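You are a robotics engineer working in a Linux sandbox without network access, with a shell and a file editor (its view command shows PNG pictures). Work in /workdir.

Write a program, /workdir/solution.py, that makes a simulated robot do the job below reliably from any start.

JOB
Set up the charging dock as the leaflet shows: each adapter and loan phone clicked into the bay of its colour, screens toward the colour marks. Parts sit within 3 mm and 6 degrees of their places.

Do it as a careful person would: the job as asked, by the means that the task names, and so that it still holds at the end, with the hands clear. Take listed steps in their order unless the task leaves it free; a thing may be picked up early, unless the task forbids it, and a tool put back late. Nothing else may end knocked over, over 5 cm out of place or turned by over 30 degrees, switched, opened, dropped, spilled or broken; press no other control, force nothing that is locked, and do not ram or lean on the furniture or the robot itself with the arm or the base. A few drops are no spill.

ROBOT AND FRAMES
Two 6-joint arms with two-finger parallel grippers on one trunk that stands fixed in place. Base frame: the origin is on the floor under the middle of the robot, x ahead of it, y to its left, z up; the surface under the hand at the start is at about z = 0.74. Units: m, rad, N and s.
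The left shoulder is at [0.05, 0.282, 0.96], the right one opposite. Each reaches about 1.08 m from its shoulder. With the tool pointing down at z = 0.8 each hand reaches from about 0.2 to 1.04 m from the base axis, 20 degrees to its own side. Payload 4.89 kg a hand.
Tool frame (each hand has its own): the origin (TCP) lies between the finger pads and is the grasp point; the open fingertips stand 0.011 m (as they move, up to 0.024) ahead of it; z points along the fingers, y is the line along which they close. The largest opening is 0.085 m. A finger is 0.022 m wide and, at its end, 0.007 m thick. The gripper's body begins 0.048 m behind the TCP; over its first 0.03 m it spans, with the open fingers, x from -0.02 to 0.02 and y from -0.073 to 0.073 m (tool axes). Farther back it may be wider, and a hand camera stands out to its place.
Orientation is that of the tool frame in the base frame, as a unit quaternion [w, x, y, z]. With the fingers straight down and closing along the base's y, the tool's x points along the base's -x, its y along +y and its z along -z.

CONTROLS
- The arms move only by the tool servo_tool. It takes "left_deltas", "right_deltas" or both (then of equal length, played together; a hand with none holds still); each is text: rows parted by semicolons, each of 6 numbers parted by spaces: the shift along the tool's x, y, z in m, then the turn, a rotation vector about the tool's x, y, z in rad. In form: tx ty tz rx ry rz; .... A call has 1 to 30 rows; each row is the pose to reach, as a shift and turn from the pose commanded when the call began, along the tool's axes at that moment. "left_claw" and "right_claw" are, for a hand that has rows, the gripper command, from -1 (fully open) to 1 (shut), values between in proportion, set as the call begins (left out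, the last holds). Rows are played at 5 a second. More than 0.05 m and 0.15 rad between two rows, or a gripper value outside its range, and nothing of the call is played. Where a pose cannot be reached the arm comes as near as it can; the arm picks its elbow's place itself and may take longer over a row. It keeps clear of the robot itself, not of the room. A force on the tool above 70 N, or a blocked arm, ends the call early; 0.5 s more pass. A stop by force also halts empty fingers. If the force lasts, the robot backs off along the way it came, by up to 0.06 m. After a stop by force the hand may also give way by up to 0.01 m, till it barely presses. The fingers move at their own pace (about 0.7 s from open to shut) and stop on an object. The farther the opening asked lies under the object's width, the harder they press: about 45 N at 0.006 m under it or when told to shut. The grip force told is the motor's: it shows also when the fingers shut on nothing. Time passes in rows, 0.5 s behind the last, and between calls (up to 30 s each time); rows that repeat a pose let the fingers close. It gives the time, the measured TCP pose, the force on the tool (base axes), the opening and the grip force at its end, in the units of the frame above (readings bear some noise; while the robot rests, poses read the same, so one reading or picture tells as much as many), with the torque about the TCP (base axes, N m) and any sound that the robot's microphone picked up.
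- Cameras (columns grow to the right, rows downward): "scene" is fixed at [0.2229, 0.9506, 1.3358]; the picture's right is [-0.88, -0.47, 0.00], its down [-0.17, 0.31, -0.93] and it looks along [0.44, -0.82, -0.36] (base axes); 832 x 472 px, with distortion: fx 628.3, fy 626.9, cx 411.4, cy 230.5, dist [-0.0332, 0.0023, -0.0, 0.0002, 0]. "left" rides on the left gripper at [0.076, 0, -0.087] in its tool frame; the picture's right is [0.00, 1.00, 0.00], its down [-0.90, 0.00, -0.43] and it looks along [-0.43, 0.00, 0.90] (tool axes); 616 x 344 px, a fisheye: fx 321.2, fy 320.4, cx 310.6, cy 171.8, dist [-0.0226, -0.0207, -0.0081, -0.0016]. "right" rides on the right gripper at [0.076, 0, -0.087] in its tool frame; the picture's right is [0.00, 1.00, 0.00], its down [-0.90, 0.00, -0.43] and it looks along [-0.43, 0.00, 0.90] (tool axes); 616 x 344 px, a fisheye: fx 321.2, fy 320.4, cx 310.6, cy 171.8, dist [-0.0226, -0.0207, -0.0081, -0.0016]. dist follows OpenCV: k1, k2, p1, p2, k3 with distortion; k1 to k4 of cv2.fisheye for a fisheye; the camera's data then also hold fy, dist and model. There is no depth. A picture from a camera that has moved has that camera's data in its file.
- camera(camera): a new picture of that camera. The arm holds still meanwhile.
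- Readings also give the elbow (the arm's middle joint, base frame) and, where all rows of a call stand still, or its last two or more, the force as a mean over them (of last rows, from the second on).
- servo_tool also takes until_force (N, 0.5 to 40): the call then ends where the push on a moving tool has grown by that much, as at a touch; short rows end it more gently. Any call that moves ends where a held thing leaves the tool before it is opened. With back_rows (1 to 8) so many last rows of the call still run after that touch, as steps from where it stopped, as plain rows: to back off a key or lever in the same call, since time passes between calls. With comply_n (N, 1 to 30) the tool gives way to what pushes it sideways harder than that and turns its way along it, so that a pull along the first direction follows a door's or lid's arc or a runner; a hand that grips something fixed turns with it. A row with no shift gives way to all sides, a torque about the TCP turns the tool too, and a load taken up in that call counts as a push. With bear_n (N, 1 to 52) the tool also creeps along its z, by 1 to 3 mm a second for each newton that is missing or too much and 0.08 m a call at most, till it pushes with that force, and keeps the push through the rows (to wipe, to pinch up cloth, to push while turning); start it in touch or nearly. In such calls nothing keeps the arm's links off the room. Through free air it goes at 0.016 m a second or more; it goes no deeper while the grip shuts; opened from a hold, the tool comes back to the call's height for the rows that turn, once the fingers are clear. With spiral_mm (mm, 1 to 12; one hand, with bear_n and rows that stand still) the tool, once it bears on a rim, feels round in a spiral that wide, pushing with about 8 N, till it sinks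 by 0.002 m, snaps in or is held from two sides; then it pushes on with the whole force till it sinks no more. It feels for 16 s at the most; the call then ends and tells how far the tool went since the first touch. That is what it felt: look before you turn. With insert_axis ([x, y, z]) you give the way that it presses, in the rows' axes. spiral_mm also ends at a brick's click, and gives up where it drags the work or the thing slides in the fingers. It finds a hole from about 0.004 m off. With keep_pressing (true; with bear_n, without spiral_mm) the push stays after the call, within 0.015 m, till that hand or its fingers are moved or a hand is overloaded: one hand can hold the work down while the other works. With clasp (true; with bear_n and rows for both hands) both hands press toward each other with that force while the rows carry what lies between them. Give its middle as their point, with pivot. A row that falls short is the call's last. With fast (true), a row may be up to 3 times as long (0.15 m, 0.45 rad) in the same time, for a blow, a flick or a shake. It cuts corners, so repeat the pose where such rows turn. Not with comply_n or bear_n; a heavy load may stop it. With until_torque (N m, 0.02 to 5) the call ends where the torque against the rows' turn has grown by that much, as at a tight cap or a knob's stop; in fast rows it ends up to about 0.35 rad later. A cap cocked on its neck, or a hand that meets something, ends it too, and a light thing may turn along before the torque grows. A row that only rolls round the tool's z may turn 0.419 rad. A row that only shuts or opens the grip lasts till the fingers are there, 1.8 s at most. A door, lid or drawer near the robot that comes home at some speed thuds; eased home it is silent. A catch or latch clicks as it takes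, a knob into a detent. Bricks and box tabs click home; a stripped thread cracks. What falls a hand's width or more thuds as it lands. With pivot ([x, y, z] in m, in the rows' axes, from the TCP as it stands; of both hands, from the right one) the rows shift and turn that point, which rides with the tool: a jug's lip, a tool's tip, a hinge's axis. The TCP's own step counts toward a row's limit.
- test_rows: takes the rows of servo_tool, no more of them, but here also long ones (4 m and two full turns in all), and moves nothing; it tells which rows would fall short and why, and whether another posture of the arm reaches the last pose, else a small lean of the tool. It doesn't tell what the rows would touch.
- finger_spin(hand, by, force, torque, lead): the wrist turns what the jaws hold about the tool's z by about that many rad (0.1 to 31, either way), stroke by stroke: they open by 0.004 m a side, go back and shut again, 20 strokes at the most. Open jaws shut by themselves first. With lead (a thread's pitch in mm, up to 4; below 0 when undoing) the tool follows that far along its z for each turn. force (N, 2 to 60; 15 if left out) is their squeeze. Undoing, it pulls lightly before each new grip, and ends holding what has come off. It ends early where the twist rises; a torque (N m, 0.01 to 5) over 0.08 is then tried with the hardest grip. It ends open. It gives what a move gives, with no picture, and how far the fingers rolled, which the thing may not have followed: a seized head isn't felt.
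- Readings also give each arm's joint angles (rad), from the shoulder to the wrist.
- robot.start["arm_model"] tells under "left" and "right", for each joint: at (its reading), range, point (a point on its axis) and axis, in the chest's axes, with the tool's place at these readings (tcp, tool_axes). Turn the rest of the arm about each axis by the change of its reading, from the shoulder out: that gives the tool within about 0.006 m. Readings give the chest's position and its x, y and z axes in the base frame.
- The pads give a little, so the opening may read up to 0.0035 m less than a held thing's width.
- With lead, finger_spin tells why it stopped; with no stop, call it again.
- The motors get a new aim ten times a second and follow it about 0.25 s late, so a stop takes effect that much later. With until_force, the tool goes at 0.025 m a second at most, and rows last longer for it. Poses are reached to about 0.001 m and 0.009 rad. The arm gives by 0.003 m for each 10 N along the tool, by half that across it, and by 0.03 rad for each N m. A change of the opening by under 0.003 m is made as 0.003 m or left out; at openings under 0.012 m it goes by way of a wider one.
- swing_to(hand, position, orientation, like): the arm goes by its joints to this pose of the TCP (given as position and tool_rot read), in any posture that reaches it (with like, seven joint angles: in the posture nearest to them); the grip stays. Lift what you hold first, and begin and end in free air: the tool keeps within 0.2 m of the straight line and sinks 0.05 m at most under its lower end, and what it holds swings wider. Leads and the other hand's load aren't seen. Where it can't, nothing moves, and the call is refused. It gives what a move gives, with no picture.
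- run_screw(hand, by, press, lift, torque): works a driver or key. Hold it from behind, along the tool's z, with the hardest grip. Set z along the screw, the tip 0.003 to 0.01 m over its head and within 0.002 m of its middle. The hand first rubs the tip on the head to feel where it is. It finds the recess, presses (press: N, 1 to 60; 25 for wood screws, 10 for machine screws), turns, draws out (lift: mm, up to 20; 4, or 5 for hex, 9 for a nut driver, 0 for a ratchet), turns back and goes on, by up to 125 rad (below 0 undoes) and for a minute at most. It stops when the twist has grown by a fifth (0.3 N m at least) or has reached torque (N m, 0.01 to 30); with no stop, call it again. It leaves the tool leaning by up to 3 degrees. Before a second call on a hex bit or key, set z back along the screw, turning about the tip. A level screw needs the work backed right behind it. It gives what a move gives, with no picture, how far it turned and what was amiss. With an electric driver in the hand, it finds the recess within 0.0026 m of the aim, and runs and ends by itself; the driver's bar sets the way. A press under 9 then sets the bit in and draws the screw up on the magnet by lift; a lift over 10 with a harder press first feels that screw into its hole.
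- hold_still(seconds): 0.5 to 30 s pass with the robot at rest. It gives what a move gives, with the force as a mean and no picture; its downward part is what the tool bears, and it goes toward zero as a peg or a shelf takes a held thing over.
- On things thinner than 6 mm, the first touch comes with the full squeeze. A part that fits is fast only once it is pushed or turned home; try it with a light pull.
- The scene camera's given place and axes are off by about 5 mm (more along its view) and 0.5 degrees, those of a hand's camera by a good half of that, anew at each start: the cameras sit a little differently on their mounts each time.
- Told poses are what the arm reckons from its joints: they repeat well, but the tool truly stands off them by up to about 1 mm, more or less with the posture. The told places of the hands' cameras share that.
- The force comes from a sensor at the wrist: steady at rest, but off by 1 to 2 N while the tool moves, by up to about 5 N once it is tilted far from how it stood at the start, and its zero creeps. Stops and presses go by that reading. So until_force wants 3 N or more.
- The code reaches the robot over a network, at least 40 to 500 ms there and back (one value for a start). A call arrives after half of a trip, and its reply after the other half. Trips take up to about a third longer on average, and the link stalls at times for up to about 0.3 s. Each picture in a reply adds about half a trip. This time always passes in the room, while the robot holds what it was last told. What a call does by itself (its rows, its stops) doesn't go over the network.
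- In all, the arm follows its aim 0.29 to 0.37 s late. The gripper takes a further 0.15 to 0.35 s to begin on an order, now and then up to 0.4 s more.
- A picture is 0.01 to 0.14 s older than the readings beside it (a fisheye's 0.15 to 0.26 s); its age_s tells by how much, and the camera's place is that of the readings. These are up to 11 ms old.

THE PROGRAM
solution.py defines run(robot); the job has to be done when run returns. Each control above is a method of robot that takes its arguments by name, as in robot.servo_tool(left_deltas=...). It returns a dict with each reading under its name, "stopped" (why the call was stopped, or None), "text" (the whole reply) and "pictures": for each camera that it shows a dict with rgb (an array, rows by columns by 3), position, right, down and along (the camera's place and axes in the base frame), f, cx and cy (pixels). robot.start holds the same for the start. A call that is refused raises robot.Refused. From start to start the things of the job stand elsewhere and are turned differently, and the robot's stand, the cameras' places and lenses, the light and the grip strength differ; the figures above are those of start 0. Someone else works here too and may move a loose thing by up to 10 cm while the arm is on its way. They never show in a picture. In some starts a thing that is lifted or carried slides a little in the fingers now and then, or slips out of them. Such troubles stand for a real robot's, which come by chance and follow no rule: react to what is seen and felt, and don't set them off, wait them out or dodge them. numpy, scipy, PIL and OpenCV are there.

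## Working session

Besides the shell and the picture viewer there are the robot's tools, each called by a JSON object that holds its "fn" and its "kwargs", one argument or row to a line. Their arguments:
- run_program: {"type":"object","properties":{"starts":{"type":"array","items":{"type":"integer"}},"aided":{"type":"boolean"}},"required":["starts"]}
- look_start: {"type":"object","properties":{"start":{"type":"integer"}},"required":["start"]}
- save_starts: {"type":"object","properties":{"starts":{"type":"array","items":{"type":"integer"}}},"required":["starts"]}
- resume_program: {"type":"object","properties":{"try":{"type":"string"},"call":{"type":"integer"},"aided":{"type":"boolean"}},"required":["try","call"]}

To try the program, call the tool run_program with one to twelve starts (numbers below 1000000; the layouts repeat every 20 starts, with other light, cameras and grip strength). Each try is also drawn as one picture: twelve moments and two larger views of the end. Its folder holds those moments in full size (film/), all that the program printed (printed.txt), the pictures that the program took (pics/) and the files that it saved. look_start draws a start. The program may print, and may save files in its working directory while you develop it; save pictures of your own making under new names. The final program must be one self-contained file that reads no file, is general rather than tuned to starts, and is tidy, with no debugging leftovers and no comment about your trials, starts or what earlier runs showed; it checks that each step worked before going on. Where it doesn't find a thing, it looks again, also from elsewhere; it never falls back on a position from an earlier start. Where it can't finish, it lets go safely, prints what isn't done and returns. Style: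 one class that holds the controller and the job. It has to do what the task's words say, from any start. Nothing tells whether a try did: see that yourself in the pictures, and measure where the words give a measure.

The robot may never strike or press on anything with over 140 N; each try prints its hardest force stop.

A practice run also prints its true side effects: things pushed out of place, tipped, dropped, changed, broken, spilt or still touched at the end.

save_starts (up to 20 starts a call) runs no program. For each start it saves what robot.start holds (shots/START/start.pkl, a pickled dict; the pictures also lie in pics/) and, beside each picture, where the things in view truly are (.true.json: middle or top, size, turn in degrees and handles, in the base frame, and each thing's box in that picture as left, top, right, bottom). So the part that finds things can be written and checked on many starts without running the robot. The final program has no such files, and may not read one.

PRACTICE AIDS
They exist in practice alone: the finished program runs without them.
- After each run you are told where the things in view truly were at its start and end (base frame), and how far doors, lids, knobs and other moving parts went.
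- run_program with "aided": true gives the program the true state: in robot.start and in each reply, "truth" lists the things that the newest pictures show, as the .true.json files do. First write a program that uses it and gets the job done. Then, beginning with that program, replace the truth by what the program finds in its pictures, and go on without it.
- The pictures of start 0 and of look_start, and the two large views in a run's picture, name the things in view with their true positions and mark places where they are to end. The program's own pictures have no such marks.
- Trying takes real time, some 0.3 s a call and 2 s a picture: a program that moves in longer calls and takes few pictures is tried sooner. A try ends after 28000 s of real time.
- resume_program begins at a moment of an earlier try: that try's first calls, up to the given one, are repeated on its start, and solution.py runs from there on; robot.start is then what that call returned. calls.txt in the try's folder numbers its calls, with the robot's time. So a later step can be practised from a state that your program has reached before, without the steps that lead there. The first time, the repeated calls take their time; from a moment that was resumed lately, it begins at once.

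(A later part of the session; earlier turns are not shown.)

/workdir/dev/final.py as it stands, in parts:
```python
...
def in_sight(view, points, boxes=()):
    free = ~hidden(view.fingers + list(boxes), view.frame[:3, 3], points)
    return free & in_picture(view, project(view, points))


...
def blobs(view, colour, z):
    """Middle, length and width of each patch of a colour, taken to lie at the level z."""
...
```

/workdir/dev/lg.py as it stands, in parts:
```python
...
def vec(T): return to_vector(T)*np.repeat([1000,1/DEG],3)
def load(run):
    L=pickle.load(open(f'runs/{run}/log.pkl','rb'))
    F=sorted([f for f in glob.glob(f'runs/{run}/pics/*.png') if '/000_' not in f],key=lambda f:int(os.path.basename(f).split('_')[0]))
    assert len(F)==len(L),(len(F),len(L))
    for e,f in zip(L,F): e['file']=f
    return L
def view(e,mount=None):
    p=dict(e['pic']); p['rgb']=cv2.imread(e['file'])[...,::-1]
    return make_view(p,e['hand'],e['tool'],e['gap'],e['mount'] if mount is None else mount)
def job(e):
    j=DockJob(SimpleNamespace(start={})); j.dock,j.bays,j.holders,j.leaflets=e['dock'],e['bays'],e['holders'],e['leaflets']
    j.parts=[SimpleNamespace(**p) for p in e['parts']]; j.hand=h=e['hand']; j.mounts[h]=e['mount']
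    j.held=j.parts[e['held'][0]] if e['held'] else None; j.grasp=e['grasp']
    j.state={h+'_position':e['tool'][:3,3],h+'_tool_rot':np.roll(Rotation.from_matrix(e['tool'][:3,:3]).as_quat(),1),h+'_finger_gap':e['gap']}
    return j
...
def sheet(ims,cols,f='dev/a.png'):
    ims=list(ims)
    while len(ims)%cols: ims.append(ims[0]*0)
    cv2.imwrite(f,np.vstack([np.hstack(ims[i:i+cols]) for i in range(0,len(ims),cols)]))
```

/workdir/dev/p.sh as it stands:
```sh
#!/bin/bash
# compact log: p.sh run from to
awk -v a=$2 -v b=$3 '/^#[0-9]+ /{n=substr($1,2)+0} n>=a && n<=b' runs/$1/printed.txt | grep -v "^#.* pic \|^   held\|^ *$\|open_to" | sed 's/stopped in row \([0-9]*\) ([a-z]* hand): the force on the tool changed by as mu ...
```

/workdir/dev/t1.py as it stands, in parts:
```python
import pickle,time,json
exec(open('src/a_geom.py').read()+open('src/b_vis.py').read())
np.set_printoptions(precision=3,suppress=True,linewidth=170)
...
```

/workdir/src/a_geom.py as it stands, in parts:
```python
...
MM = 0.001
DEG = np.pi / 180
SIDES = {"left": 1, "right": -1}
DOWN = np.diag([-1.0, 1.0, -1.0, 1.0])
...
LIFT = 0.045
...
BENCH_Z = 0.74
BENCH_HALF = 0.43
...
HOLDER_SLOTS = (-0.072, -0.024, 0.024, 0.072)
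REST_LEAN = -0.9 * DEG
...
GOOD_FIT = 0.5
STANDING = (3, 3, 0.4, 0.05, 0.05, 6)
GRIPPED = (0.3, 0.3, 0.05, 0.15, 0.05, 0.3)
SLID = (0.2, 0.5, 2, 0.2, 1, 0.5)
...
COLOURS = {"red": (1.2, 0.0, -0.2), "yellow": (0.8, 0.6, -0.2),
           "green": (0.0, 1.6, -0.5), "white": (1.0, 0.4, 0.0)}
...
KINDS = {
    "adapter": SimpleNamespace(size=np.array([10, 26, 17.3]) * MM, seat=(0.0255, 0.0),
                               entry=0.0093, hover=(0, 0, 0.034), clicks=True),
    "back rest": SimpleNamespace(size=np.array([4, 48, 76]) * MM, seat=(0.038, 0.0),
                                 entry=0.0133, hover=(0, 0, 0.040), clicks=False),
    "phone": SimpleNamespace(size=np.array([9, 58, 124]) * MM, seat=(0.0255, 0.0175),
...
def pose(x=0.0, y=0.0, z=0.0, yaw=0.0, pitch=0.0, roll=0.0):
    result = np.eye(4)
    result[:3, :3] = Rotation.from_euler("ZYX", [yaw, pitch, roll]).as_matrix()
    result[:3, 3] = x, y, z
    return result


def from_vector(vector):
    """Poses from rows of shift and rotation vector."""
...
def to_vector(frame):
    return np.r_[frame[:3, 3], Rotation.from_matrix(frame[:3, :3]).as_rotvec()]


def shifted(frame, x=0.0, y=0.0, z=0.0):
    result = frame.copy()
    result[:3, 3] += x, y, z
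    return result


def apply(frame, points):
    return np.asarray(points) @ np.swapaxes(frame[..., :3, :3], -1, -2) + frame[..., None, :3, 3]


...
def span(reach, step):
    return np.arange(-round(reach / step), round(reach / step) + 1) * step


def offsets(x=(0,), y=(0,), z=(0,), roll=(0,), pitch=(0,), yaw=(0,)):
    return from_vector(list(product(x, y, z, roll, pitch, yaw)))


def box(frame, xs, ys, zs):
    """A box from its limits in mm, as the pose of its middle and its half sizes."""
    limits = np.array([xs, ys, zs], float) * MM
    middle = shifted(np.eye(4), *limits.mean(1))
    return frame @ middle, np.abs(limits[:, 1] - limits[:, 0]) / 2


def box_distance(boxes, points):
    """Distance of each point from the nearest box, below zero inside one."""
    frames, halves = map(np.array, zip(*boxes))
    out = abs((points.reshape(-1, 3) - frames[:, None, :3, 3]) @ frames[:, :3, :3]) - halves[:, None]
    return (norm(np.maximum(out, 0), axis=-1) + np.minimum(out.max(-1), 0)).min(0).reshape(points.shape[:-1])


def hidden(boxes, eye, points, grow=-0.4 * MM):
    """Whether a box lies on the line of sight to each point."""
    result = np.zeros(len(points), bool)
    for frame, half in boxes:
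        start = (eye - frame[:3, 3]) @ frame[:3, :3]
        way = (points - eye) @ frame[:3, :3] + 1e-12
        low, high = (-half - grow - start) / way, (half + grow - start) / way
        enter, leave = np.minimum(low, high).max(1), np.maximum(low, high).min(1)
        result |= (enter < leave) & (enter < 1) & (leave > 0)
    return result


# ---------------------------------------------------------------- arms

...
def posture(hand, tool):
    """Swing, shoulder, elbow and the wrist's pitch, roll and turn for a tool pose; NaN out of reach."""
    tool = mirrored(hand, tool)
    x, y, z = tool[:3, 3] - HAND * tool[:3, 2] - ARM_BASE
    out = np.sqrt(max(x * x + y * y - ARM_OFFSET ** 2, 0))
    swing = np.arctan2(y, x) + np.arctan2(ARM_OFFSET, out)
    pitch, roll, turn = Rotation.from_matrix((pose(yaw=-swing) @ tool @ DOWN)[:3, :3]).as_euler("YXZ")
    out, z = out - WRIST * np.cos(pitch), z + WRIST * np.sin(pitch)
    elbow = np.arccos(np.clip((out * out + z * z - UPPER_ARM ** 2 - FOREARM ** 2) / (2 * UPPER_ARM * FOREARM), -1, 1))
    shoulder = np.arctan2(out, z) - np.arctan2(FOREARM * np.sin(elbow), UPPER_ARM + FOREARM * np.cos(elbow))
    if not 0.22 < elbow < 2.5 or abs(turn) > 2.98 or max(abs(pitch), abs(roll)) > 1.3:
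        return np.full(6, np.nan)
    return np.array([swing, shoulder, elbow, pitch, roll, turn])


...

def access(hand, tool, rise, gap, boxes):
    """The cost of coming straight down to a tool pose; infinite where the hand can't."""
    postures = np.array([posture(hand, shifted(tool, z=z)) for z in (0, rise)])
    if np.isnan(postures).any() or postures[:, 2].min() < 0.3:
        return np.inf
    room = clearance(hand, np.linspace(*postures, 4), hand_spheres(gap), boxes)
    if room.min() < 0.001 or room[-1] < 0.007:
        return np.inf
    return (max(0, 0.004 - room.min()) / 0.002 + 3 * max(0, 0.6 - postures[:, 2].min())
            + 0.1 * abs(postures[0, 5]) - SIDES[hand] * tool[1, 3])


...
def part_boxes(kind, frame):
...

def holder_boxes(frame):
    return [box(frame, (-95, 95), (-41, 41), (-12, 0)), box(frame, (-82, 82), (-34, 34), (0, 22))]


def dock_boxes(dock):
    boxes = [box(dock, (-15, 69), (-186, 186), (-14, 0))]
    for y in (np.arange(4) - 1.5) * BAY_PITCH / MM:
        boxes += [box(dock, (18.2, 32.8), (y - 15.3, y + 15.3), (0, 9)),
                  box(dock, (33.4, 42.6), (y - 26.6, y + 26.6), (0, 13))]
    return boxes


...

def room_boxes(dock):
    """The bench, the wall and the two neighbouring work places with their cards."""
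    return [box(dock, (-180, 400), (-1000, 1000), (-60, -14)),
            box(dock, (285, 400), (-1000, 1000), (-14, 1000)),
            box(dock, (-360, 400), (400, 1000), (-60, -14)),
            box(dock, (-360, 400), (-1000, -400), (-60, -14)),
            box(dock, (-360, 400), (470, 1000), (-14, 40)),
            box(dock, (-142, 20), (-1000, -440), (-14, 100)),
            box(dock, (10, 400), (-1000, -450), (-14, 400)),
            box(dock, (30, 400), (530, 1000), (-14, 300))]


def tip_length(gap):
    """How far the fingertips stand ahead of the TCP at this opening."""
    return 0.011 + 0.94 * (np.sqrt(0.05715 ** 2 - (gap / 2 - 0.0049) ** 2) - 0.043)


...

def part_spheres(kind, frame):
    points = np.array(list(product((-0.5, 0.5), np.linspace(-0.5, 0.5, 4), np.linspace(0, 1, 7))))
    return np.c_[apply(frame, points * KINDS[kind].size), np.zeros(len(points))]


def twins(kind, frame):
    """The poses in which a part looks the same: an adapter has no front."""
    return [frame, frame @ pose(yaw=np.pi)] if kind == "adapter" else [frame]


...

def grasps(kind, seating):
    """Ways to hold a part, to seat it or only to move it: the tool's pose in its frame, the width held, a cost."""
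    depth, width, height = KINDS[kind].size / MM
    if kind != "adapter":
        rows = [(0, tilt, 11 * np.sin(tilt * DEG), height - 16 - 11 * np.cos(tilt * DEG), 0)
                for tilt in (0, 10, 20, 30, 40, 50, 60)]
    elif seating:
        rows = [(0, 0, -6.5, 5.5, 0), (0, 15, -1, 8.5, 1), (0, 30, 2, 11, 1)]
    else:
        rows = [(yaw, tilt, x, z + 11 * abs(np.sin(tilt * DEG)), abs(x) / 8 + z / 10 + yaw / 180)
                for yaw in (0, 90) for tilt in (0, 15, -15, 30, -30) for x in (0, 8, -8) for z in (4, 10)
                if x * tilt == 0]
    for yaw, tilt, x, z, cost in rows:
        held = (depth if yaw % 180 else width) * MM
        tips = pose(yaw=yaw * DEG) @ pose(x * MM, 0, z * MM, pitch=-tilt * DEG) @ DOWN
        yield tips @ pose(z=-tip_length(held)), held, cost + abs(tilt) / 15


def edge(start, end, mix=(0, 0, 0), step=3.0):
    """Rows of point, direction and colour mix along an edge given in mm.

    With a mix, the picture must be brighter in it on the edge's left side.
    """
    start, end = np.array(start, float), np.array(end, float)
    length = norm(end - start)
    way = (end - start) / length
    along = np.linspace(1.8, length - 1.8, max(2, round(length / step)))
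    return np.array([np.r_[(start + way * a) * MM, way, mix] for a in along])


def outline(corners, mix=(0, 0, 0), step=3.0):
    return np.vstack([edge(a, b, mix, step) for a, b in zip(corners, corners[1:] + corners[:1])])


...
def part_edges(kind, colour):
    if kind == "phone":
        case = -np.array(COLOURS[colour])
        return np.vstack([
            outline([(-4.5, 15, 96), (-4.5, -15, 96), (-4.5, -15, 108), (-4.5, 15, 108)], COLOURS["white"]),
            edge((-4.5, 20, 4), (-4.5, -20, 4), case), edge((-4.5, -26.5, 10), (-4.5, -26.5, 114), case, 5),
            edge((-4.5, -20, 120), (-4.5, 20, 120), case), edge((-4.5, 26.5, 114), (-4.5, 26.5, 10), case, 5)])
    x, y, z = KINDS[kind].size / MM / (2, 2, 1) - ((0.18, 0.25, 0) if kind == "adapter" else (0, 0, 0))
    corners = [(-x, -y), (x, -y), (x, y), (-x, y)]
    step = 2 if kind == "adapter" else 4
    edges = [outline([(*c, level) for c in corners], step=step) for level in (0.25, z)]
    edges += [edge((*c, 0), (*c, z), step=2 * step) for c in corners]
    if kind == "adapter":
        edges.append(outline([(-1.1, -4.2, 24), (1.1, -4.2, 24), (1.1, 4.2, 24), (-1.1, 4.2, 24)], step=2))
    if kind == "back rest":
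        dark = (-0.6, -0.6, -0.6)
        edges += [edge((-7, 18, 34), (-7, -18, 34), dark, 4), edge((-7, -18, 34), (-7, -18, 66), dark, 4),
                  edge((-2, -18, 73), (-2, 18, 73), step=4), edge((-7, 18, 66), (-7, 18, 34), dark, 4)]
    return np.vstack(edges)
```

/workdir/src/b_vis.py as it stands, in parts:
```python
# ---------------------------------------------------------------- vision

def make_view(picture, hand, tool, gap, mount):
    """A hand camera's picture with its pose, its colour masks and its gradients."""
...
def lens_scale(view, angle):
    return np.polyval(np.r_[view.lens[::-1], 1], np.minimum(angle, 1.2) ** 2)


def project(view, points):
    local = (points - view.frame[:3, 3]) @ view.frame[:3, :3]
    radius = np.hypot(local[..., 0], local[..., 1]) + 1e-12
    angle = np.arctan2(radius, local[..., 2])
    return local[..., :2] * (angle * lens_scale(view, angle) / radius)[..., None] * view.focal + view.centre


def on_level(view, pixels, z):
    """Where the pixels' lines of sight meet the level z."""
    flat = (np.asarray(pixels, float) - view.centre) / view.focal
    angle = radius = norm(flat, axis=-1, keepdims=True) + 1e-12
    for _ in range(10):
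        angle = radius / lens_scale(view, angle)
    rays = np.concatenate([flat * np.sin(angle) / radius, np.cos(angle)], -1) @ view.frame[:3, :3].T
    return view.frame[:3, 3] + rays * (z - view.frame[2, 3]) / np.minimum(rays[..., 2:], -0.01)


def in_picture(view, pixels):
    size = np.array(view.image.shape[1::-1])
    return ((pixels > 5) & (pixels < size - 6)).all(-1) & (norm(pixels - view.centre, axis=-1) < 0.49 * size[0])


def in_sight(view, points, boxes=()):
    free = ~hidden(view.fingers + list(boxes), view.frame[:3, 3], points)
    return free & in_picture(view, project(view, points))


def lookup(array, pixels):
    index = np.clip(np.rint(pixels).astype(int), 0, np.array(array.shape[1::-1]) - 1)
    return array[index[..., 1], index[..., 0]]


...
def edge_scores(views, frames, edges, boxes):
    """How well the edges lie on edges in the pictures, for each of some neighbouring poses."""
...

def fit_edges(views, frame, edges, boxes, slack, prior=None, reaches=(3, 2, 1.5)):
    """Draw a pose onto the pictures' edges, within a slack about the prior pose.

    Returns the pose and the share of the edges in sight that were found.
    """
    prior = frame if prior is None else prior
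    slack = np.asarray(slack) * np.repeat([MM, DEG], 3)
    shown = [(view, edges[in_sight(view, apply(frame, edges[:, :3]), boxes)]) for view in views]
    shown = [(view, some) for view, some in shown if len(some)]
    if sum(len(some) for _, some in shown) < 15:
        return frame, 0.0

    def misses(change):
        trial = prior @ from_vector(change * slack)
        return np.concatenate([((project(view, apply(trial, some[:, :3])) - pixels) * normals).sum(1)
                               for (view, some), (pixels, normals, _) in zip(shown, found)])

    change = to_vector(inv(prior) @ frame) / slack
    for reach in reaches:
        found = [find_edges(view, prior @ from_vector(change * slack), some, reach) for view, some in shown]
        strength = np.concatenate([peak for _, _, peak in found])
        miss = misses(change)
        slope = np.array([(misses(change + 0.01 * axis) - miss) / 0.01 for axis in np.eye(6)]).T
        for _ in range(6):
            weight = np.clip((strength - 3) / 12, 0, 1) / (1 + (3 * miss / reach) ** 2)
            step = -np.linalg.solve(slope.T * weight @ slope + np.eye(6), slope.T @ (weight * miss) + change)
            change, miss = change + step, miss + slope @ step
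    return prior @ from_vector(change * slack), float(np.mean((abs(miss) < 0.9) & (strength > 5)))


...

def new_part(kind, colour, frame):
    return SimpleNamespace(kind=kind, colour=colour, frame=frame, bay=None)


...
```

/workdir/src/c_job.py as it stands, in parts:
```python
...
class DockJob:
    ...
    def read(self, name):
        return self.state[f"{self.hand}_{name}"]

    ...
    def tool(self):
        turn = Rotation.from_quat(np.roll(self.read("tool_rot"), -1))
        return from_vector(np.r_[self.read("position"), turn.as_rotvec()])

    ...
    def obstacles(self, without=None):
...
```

```bash
cd /workdir && cat > dev/t7.py <<'E'
from lg import *
for run,col in (('013_start1','yellow'),('013_start1','green'),('013_start3','red')):
    L=load(run); es=[e for e in L if 'scan' in e['tag']][:8]; nxt=L[L.index(es[-1])+1] if 0 else [e for e in L if e['n']>es[-1]['n']]
    mounts={h:[e for e in nxt if e['hand']==h][0]['mount'] for h in SIDES}
    V=[view(e,mounts[e['hand']]) for e in es]; j=job(nxt[0]); j.parts=[p for p in j.parts if p.kind!='adapter']; boxes=j.obstacles()
    print(run,col,[vec(inv(j.dock)@h) for h in j.holders+j.leaflets])
    for i,v in enumerate(V):
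        print(i,[(m[:2].round(3).tolist(),round(l*1000),round(w*1000),bool(in_sight(v,m[None],boxes)[0])) for m,l,w in blobs(v,col,BENCH_Z+.011) if m[0]<.7 and abs(m[1])<.3])
E
python dev/t7.py
```

```text
013_start1 yellow [array([  12., -280.,   -2.,    0.,   -0.,  -16.]), array([-26., 286.,  -2.,   0.,  -0., -22.]), array([102.,  10., -14.,   0.,   0.,   2.])]
0 []
1 []
2 []
3 [([0.633, 0.074], 10, 6, True)]
4 []
5 []
6 []
7 [([0.636, 0.084], 24, 9, True)]
013_start1 green [array([  12., -280.,   -2.,    0.,   -0.,  -16.]), array([-26., 286.,  -2.,   0.,  -0., -22.]), array([102.,  10., -14.,   0.,   0.,   2.])]
0 [([0.624, -0.005], 9, 5, True)]
1 []
2 []
3 [([0.632, -0.009], 25, 10, True)]
4 [([0.635, -0.006], 24, 13, True)]
5 []
6 [([0.635, -0.004], 23, 20, False)]
7 [([0.634, -0.006], 22, 17, True)]
013_start3 red [array([  52.  , -312.  ,   -1.99,    0.  ,   -0.  ,  -20.  ]), array([-26.  , 258.  ,  -1.99,   0.  ,  -0.  ,  10.  ]), array([106.  ,  14.  , -13.99,   0.  ,  -0.  ,   1.  ])]
0 [([0.69, 0.085], 57, 19, False), ([0.675, 0.296], 199, 30, False), ([0.586, -0.217], 26, 9, True)]
1 [([0.689, 0.085], 57, 19, False), ([0.64, 0.298], 196, 15, False), ([0.59, -0.221], 14, 6, False)]
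2 [([0.69, 0.086], 59, 19, False), ([0.588, -0.221], 14, 9, True), ([0.582, -0.208], 11, 9, False)]
3 [([0.691, 0.088], 60, 20, False), ([0.658, 0.254], 81, 13, False), ([0.586, -0.215], 26, 10, True)]
4 [([0.69, 0.083], 54, 16, False), ([0.682, 0.276], 63, 17, False), ([0.657, 0.194], 22, 8, False), ([0.585, -0.214], 21, 8, True)]
5 [([0.689, 0.083], 54, 16, False), ([0.638, 0.246], 124, 16, False), ([0.586, -0.216], 25, 9, True)]
6 [([0.689, 0.082], 54, 16, False), ([0.585, -0.212], 18, 7, False), ([0.634, 0.183], 86, 18, False)]
7 [([0.678, 0.19], 99, 30, False), ([0.586, -0.215], 23, 7, True)]
```

```bash
cd /workdir && cat > dev/t8.py <<'E'
from lg import *
ims=[]
for run,idx in (('013_start1',(3,7)),('013_start3',(4,7)),('012_start2',None)):
    L=load(run); es=[e for e in L if 'scan' in e['tag']]
    for i in idx or (12,13):
        v=view(es[i]); im=cv2.imread(es[i]['file']); ims.append(im[::-1,::-1])
sheet(ims,2)
E
python dev/t8.py
```

```text
(no output)
```

View /workdir/dev/a.png

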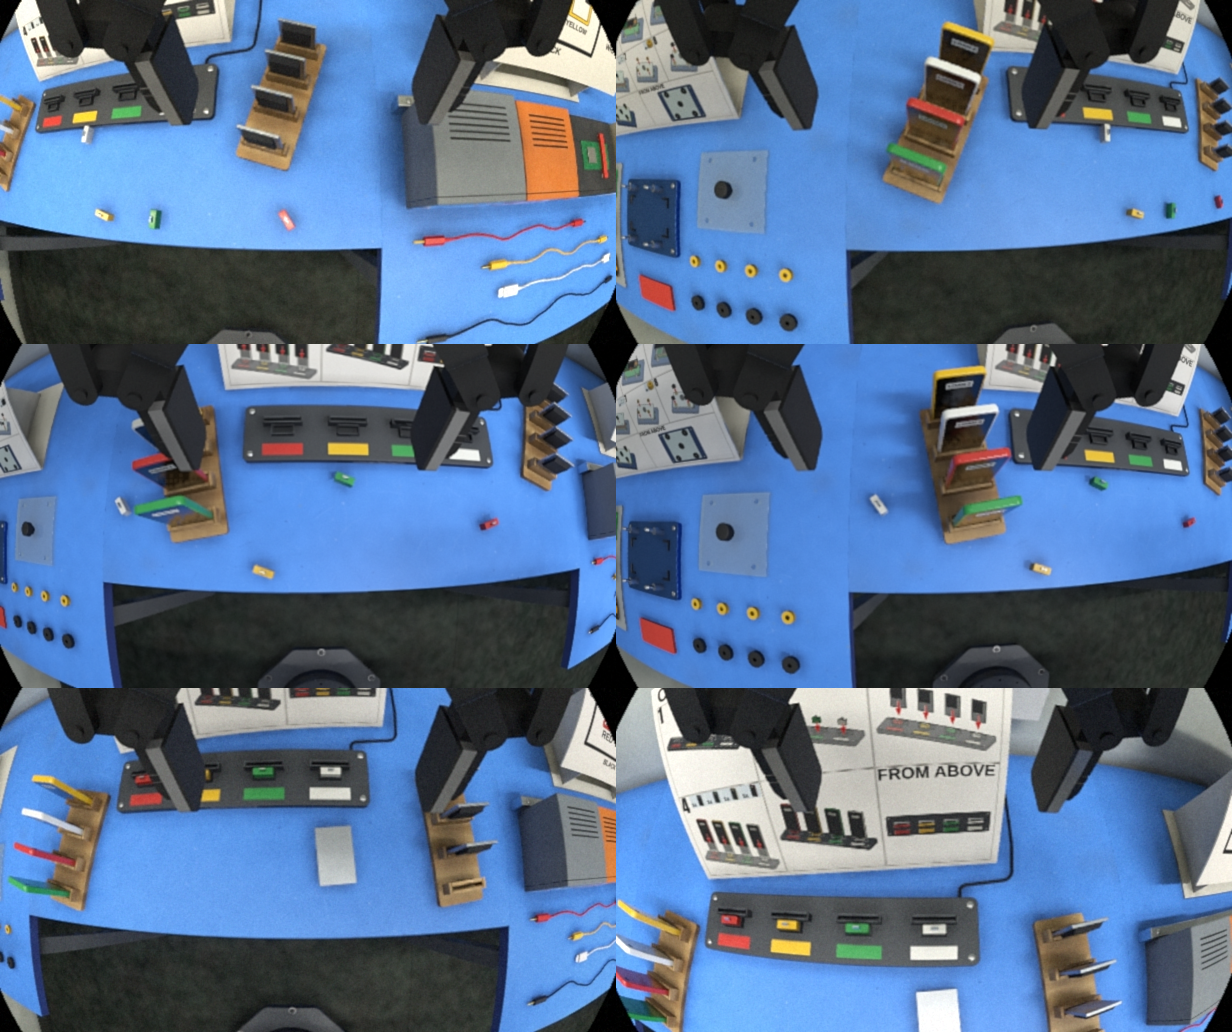

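```bash
cd /workdir && cat > dev/t9.py <<'E'
from lg import *
L=load('013_start7')
for e in L:
    if 74<e['n']<100: print(e['n'],e['tag'],[(x['centre'],x['yaw']) for x in e['truth'] if 'adapter' in x['name'] and norm(np.array(x['centre'][:2])-(.57,.05))<.07])
for run in sorted(glob.glob('runs/01[23]_*')):
    L=load(run[5:]); last={}
    for e in L:
        for x in e['truth']:
            if 'holder' in x['name'] or 'leaflet' in x['name']:
                if x['name'] in last and norm(np.array(x['centre'])-last[x['name']][1])>.003: print(run,x['name'],last[x['name']],e['n'],e['tag'],x['centre'],x['yaw'])
                last[x['name']]=(e['n'],x['centre'],x['yaw'])
E
python dev/t9.py; dev/p.sh 012_start2 268 274 | cut -c1-120; sed -n 1,3p runs/013_start7/printed.txt >/dev/null; grep "^#85 " runs/013_start7/printed.txt
```

```text
76 ['install', 'set_down'] [([0.561, 0.009, 0.752], -144.0), ([0.569, 0.049, 0.796], 90.0)]
83 ['pick', 'see_part'] [([0.561, 0.009, 0.752], -144.0), ([0.57, 0.05, 0.752], 90.0)]
90 ['survey', 'scan'] [([0.561, 0.008, 0.752], -145.0), ([0.57, 0.05, 0.752], 90.0)]
92 ['survey', 'scan'] [([0.561, 0.008, 0.752], -145.0), ([0.57, 0.05, 0.752], 90.0)]
94 ['survey', 'scan'] [([0.561, 0.008, 0.752], -145.0), ([0.57, 0.05, 0.752], 90.0)]
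96 ['survey', 'scan'] [([0.561, 0.008, 0.752], -145.0), ([0.57, 0.05, 0.752], 90.0)]
runs/012_start2 phone holder (256, [0.671, 0.317, 0.757], -102.0) 259 ['install', 'insert'] [0.704, 0.273, 0.757] -75.0
#269 431.8 travel l  [0.6825, 0.3116, 0.9447] [-0.3, -0.8, 0.0] 0.0699   
#270 432.9 travel l  [0.695, 0.3117, 0.9125] [-1.0, -0.5, 0.8] 0.0699   
Setback: the white phone is not where it was.
#273 435.9 release l  [0.6949, 0.3119, 0.9581] [-0.3, -0.5, 0.1] 0.0779   
#274 438.1 travel l  [0.6378, 0.1488, 1.0491] [-1.4, -1.4, -0.6] 0.0779   
#85 124.6 pick l {'until_force': 5} [0.5636, 0.05, 0.7748] [-0.1, -0.7, 2.5] 0.0381 stopped in row 9 (left hand): the force on the tool changed by as much as w  
```

```bash
cd /workdir && cp -r src dev/src_013 && python - <<'P'
s=open('src/a_geom.py').read()
def between(s,a,b,new):
    i=s.index(a); j=s.index(b,i) if b else len(s); return s[:i]+new+s[j:]
s=s.replace("""STANDING = (3, 3, 0.4, 0.05, 0.05, 6)
""","""
# How far a fit may shift a part (x, y, z in mm) and turn it (about x, y, z in degrees).
ANYHOW = (4, 4, 4, 8, 8, 8)
STANDING = (3, 3, 0.4, 0.05, 0.05, 6)
""")
s=s.replace("""def apply(frame, points):""",'''def raised(tool, height):
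    """A tool pose moved up, as steeply as the fingers can slide off what is between them."""
    way = np.array([0, 0, 1]) - tool[2, 1] * tool[:3, 1]
    return shifted(tool, *way * height / norm(way))


def apply(frame, points):''')
s=between(s,"def hidden(","# ---------------------------------------------------------------- arms",'''def box_points(frame, half, counts):
    return apply(frame, list(product(*map(np.linspace, -half, half, counts))))


def first_hit(boxes, eye, ways, grow):
    """How many times its length each way from the eye goes before it meets a box."""
    result = np.full(len(ways), np.inf)
    for frame, half in boxes:
        start = (eye - frame[:3, 3]) @ frame[:3, :3]
        way = frame[:3, :3].T @ ways.T + 1e-12
        low, high = (-half - grow - start)[:, None] / way, (half + grow - start)[:, None] / way
        enter, leave = np.minimum(low, high).max(0), np.maximum(low, high).min(0)
        result = np.where((enter < leave) & (leave > 0), np.minimum(result, enter), result)
    return result


''')
s=s.replace('''"""The cost of coming straight down to a tool pose; infinite where the hand can't."""
    postures = np.array([posture(hand, shifted(tool, z=z)) for z in (0, rise)])''','''"""The cost of coming down to a tool pose; infinite where the hand can't."""
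    postures = np.array([posture(hand, tool), posture(hand, raised(tool, LIFT))])''').replace("def access(hand, tool, rise, gap, boxes):","def access(hand, tool, gap, boxes):")
s=s.replace("+ 0.1 * abs(postures[0, 5]) - SIDES[hand] * tool[1, 3])","+ 0.1 * abs(postures[0, 5]) + tilt_of(tool) / (30 * DEG) + 0.5 - SIDES[hand] * tool[1, 3])")
s=s.replace("def apply(frame, points):",'''def tilt_of(tool):
    return np.arccos(np.clip(-tool[2, 2], -1, 1))


def apply(frame, points):''')
s=s.replace("abs(turn) > 2.98","abs(turn) > 3.02")
s=s.replace("if np.isnan(postures).any() or postures[:, 2].min() < 0.3:","if np.isnan(postures).any() or postures[:, 2].min() < 0.3 or abs(postures[0, 5]) > 2.99:")
s=between(s,"def holder_boxes","def dock_boxes",'''def part_points(kind, frame):
    return np.vstack([box_points(*piece, counts) for piece, counts in zip(part_boxes(kind, frame), ((2, 4, 7), (2, 2, 2)))])


def middle_of(kind, frame):
    return part_boxes(kind, frame)[0][0][:3, 3]


def set_on(kind, attitude, x, y, z):
    """The pose of a part in this attitude that rests on the level z with its middle over x, y."""
    middle = middle_of(kind, attitude)
    return shifted(attitude, x - middle[0], y - middle[1], z - part_points(kind, attitude)[:, 2].min())


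def holder_boxes(frame):
    return [box(frame, (-95, 95), (-41, 41), (-12, 0))] + [
        box(frame @ pose(x), (-11, 11), (-34, 34), (0, 22)) for x in HOLDER_SLOTS]


''')
s=between(s,"def room_boxes","def tip_length",'''def room_boxes(dock):
    """The wall and the two neighbouring work places with their cards."""
    return [box(dock, (285, 400), (-1000, 1000), (-14, 1000)),
            box(dock, (-360, 400), (400, 1000), (-60, -17)),
            box(dock, (-360, 400), (-1000, -400), (-60, -17)),
            box(dock, (-360, 400), (470, 1000), (-14, 40)),
            box(dock, (-142, 20), (-1000, -440), (-14, 100)),
            box(dock, (10, 400), (-1000, -450), (-14, 400)),
            box(dock, (30, 400), (530, 1000), (-14, 300))]


''')
s=between(s,"def part_spheres","def twins","")
s=between(s,"def grasps(","def edge(",'''def grip(kind, yaw, tilt, x, z, cost):
    """A way to hold a part, with the middle of the fingertips at x, z (mm) in its frame turned by yaw."""
    size = KINDS[kind].size
    across, width = size[1::-1] if yaw % 180 else size[:2]
    tips = pose(x * MM, 0, z * MM, pitch=-tilt * DEG) @ DOWN
    side = apply(inv(tips), np.mgrid[-0.48:0.48:25j, 0:1, 0:1:125j].reshape(3, -1).T * (across, 0, size[2]))
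    area = across * size[2] * np.mean((abs(side[:, 0]) < 0.011) & (side[:, 2] < 0)) / MM ** 2
    if ((abs(side[:, 0]) < 0.02) & (side[:, 2] < -0.038)).any():
        area = 0
    return SimpleNamespace(grasp=pose(yaw=yaw * DEG) @ tips @ pose(z=-tip_length(width)), width=width,
                           area=area, cost=cost)


@cache
def firm_grips(kind):
    """Deep grips across the width of an upright part, with the camera before its front."""
    if kind == "adapter":
        return [grip(kind, yaw, *row) for yaw in (0, 180) for row in ((0, -6.5, 5.5, 0), (15, -1, 8.5, 1), (30, 2, 11, 1))]
    top = KINDS[kind].size[2] / MM
    return [grip(kind, 0, tilt, 11 * np.sin(tilt * DEG), top - 16 - 11 * np.cos(tilt * DEG), 0)
            for tilt in range(0, 61, 10)]


@cache
def other_grips(kind):
    """Grips from all sides, some with only a corner of the pads, so that the fingers stay off what the part lies on."""
    depth, width, height = KINDS[kind].size / MM
    grips = []
    for yaw, tilt in product(range(0, 360, 90), range(-165, 181, 15)):
        sin, cos = np.sin(tilt * DEG), np.cos(tilt * DEG)
        far_side = (width if yaw % 180 else depth) / 2
        xs = [np.sign(sin) * (far_side + over - 11 * abs(cos)) for over in (-1.2, 3.5, 9)] if tilt % 180 else (0, 8, -8)
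        zs = [z + 11 * abs(sin) for z in (1.3, 4, 10)] if kind == "adapter" else (0.3 * height, 0.65 * height, height - 24)
        for x, z in product(xs, (height / 2, *zs)):
            way = grip(kind, yaw, tilt, x, z, 3 + abs(z - height / 2) / 30)
            way.cost += 40 / (way.area + 5)
            grips += [way] * (way.area > 6)
    return grips


@cache
def part_skin(kind):
    """Points strewn over a part's surface, and their outward normals."""
    faces = [(frame, half, sign * np.eye(3)[axis], half.prod() / half[axis])
             for frame, half in part_boxes(kind, np.eye(4))[:2 if kind == "adapter" else 1]
             for axis, sign in product(range(3), (1, -1))]
    total, rows = sum(face[3] for face in faces), []
    for frame, half, normal, area in faces:
        spread = np.outer(np.arange(round(240 * area / total)) + len(rows), (0.8192, 0.671, 0.5497)) % 1 * 2 - 1
        rows += [np.r_[point, normal] for point in apply(frame, np.where(normal, normal, spread) * half)]
    return np.hsplit(np.array(rows), 2)


''')
s=s.replace("""edge((-4.5, 26.5, 114), (-4.5, 26.5, 10), case, 5)])""","""edge((-4.5, 26.5, 114), (-4.5, 26.5, 10), case, 5),
            outline([(4.5, -29, 0), (4.5, 29, 0), (4.5, 29, 124), (4.5, -29, 124)], step=6)])""")
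open('src/a_geom.py','w').write(s)

s=open('src/b_vis.py').read()
s=between(s,"def on_level","def in_picture",'''def sight_lines(view, pixels):
    flat = (np.asarray(pixels, float) - view.centre) / view.focal
    angle = radius = norm(flat, axis=-1, keepdims=True) + 1e-12
    for _ in range(10):
        angle = radius / lens_scale(view, angle)
    return np.concatenate([flat * np.sin(angle) / radius, np.cos(angle)], -1) @ view.frame[:3, :3].T


def on_level(view, pixels, z):
    """Where the pixels' lines of sight meet the level z."""
    rays = sight_lines(view, pixels)
    return view.frame[:3, 3] + rays * (z - view.frame[2, 3]) / np.minimum(rays[..., 2:], -0.01)


''')
s=s.replace("    free = ~hidden(view.fingers + list(boxes), view.frame[:3, 3], points)\n","    eye = view.frame[:3, 3]\n    free = first_hit(view.fingers + list(boxes), eye, points - eye, -0.4 * MM) >= 1\n")
s=between(s,"def new_part",None,'''def new_part(kind, colour, frame=None, racked=False):
    return SimpleNamespace(kind=kind, colour=colour, frame=frame, racked=racked, bay=None, setbacks=0)


def name_of(part):
    return f"{part.colour} {part.kind}" if part.colour else part.kind


def match(views, part, frame, boxes, slack, tries=np.eye(4)[None], pivot=None, **options):
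    """Fit a part to the pictures, from the best of some tries round a pose. Tries and slack count from the pivot."""
    pivot = frame if pivot is None else pivot
    inner = inv(pivot) @ frame
    edges = part_edges(part.kind, part.colour)
    edges = np.c_[apply(inner, edges[:, :3]), edges[:, 3:6] @ inner[:3, :3].T, edges[:, 6:]]
    tries = pivot @ tries
    best = tries[edge_scores(views, tries, edges, boxes + part_boxes(part.kind, tries[len(tries) // 2] @ inner)).argmax()]
    best, quality, count = fit_edges(views, best, edges, boxes + part_boxes(part.kind, best @ inner), slack, **options)
    return SimpleNamespace(frame=best @ inner, quality=quality, weight=count * (quality - 0.4))


def share(views, points, *colours, boxes=()):
    """How often the points that are in sight show one of the colours."""
    hits = np.concatenate([np.any([lookup(view.masks[colour], project(view, points)) for colour in colours], 0)
                           [in_sight(view, points, boxes)] for view in views])
    return hits.sum() / max(len(hits), len(points) / 2)


def top_points(kind, frame):
    return apply(frame, np.array(list(product((-0.2, 0.2), (-0.38, -0.28, 0.28, 0.38), [1]))) * KINDS[kind].size)


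def is_gone(views, frame, half):
    """Whether the bench shows through a box."""
    return share(views, box_points(frame, np.maximum(half - 0.005, 0), (7, 5, 3)), "bench") > 0.1


def find_racked(views, holder):
    """The phones and back rests that stand in a holder."""
    slots = [holder @ pose(x) for x in HOLDER_SLOTS]
    tries = offsets(span(0.006, 0.001), span(0.0045, 0.0015))
    for slot in slots:
        colour = max(COLOURS, key=lambda colour: share(views, top_points("phone", slot), colour))
        for part in (new_part("phone", colour, slot, True), new_part("back rest", None, slot @ pose(pitch=REST_LEAN), True)):
            boxes = holder_boxes(holder) + [part_boxes(part.kind, other)[0] for other in slots if other is not slot]
            fit = match(views, part, part.frame, boxes, STANDING, tries)
            part.frame = fit.frame
            filled = 1 - share(views, box_points(*box(fit.frame, (-2, -2), (-15, 15), (35, 65)), (1, 4, 4)), "bench", "wood")
            coloured = share(views, top_points("phone", fit.frame), colour) if part.colour else 1
            if DEBUG: DEBUG.append((part, fit.quality, filled, coloured))
            if fit.quality > 0.3 and filled > 0.5 and coloured > 0.4:
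                yield part
                break


def explain(view, scenery):
    """Note in a view which sort of known thing each pixel should show, and how far off that is."""
    rows, columns = view.image.shape[:2]
    pixels = np.stack(np.meshgrid(np.arange(0.5, columns, 2), np.arange(0.5, rows, 2)), -1)
    rays, eye = sight_lines(view, pixels.reshape(-1, 2)), view.frame[:3, 3]
    scenery = dict(scenery, other=scenery["other"] + view.fingers)
    depths = {sort: first_hit(boxes, eye, rays, 0.002 * np.array([1, 1, sort == "other"]))
              .reshape(pixels.shape[:2]).repeat(2, 0).repeat(2, 1)[:rows, :columns] for sort, boxes in scenery.items()}
    view.depth = np.min(list(depths.values()), 0)
    inside = in_picture(view, np.stack(np.meshgrid(range(columns), range(rows)), -1)) & np.isfinite(view.depth)
    view.shows = {sort: inside & (depth == view.depth) for sort, depth in depths.items() if sort != "other"}


def evidence(view, part):
    """How much each pixel of an explained view speaks for a stray part (up to 1) or against it (-1)."""
    colour = part.colour or "white"
    bare = view.masks["bench"] | view.masks["wood"] & view.shows["wood"]
    own = view.masks[colour] & np.any([shown for sort, shown in view.shows.items() if sort != colour], 0)
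    strange = (view.shows["bench"] | view.shows["wood"]) * (0.3 if part.kind == "adapter" else 1)
    return cv2.GaussianBlur(np.select([bare, own], [-1, 1], strange).astype(np.float32), (0, 0), 1)


def support(view, signs, points):
    """The evidence at points in space; none where known things hide them."""
    pixels = project(view, points)
    return lookup(signs, pixels) * (norm(points - view.frame[:3, 3], axis=-1) < lookup(view.depth, pixels) + 0.006)


def find_spots(views, part, dock, boxes, count):
    """The likeliest places of a stray part: where the views agree on something unknown."""
    axes = np.arange(-0.19, 0.28, 0.004), span(BENCH_HALF, 0.004), np.array([-9, -1, 7, 15, 27, 40]) * MM
    cells = apply(dock, np.stack(np.meshgrid(*axes, indexing="ij"), -1))
    signs = np.array([support(view, evidence(view, part), cells) for view in views])
    agreed = np.maximum(signs.sum(0) / (1.5 + (signs != 0).sum(0)), 0)
    agreed[agreed > 0.1] *= box_distance(boxes, cells[agreed > 0.1]) > 0.002
    scores = cv2.GaussianBlur(agreed, (0, 0), KINDS[part.kind].size[1] / 0.016)
    for _ in range(count):
        spot = cells.reshape(-1, 3)[scores.argmax()]
        if DEBUG: DEBUG.append((spot, scores.max()))
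        yield spot
        scores[norm(cells - spot, axis=-1) < 0.05] = 0


def search_silhouettes(views, part, spot, boxes):
    """The few poses near a spot whose silhouettes cover the evidence best, in any attitude."""
    size, (points, normals) = KINDS[part.kind].size, part_skin(part.kind)
    foot, random = pose(z=-size[2] / 2), np.random.default_rng(0)
    signs = [evidence(view, part) for view in views]
    near = [piece for piece in boxes if box_distance([piece], spot) < norm(size)]

    def scores(frames):
        skin, total = apply(frames @ foot, points), 0
        outward = normals @ np.swapaxes(frames[..., :3, :3], -1, -2)
        for view, sign in zip(views, signs):
            way = view.frame[:3, 3] - skin
            total += (np.maximum((outward * way).sum(-1), 0) / norm(way, axis=-1) * support(view, sign, skin)).mean(-1)
        return total / len(views) + 50 * np.minimum(box_distance(near, skin[..., ::6, :]) + MM, 0).mean(-1)

    flat = [pose(yaw=yaw, pitch=pitch * DEG, roll=roll * DEG) for yaw in random.uniform(0, 2 * np.pi, 600)
            for pitch, roll in ((0, 0), (90, 0), (0, 90))]
    frames = np.vstack([flat, from_vector(np.c_[np.zeros((1800, 3)), random.normal(0, 2, (1800, 3))])])
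    frames[:, :3, 3] = spot + random.normal(0, 0.13 * norm(size), (len(frames), 3))
    frames = frames[np.argsort(-np.concatenate([scores(some) for some in np.split(frames, 6)]))]
    for count, scale in zip(np.geomspace(30, 4, 18).round().astype(int), np.geomspace(0.3, 0.02, 18)):
        steps = random.normal(0, scale, (count, 40, 6)) * np.repeat([0.3 * norm(size), 1], 3)
        steps *= (random.random(steps.shape) < 0.5) * (np.arange(40) > 0)[:, None]
        trials = frames[:count, None] @ from_vector(steps)
        values = scores(trials)
        frames = trials[np.arange(count), values.argmax(1)][np.argsort(-values.max(1))]
    if DEBUG: DEBUG.append(('sil', values.max(1), frames @ foot))
    return frames @ foot


def find_stray(views, part, spot, boxes):
    """The pose of a part that stands, lies or leans near a spot, or None."""
    height = KINDS[part.kind].size[2]
    flips = [pose(z=z, yaw=yaw, roll=np.pi * (z > 0)) for z in (0, height) for yaw in (0, np.pi)]
    fits = [match(views, part, frame @ flip, boxes, ANYHOW, pivot=frame @ pose(z=height / 2), reaches=(7, 5, 3, 2, 1.5))
            for frame in search_silhouettes(views, part, spot, boxes) for flip in flips]
    fit = max(fits, key=lambda fit: fit.weight)
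    if DEBUG: DEBUG.append(('fits', fits))
    axis = np.argmax(abs(fit.frame[2, :3]))
    lean = np.cross(fit.frame[:3, axis] * np.sign(fit.frame[2, axis]), (0, 0, 1))
    middle = middle_of(part.kind, fit.frame)
    flat = set_on(part.kind, from_vector(np.r_[0, 0, 0, lean]) @ fit.frame, *middle[:2], BENCH_Z)
    if norm(part_points(part.kind, flat) - part_points(part.kind, fit.frame), axis=1).max() < 0.003:
        fit = match(views, part, flat, boxes, STANDING, pivot=pose(*middle))
    return fit.frame if fit.quality > GOOD_FIT else None
''')
s=s.replace("def fit_edges(views, frame, edges, boxes, slack, prior=None, reaches=(3, 2, 1.5)):","def fit_edges(views, frame, edges, boxes, slack, reaches=(3, 2, 1.5)):")
s=s.replace('''within a slack about the prior pose.

    Returns the pose and the share of the edges in sight that were found.
    """
    prior = frame if prior is None else prior
''','''within a slack.

    Returns the pose, the share of the edges in sight that were found, and how many were in sight.
    """
''').replace("        return frame, 0.0\n","        return frame, 0.0, 0\n").replace("change = to_vector(inv(prior) @ frame) / slack","change = np.zeros(6)").replace("prior @","frame @")
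s=s.replace("float(np.mean((abs(miss) < 0.9) & (strength > 5)))","np.mean((abs(miss) < 0.9) & (strength > 5)), len(miss)")
s=s.replace("# ---------------------------------------------------------------- vision\n","# ---------------------------------------------------------------- vision\nDEBUG = []\n")
open('src/b_vis.py','w').write(s)
P
```

```text
(no output)
```

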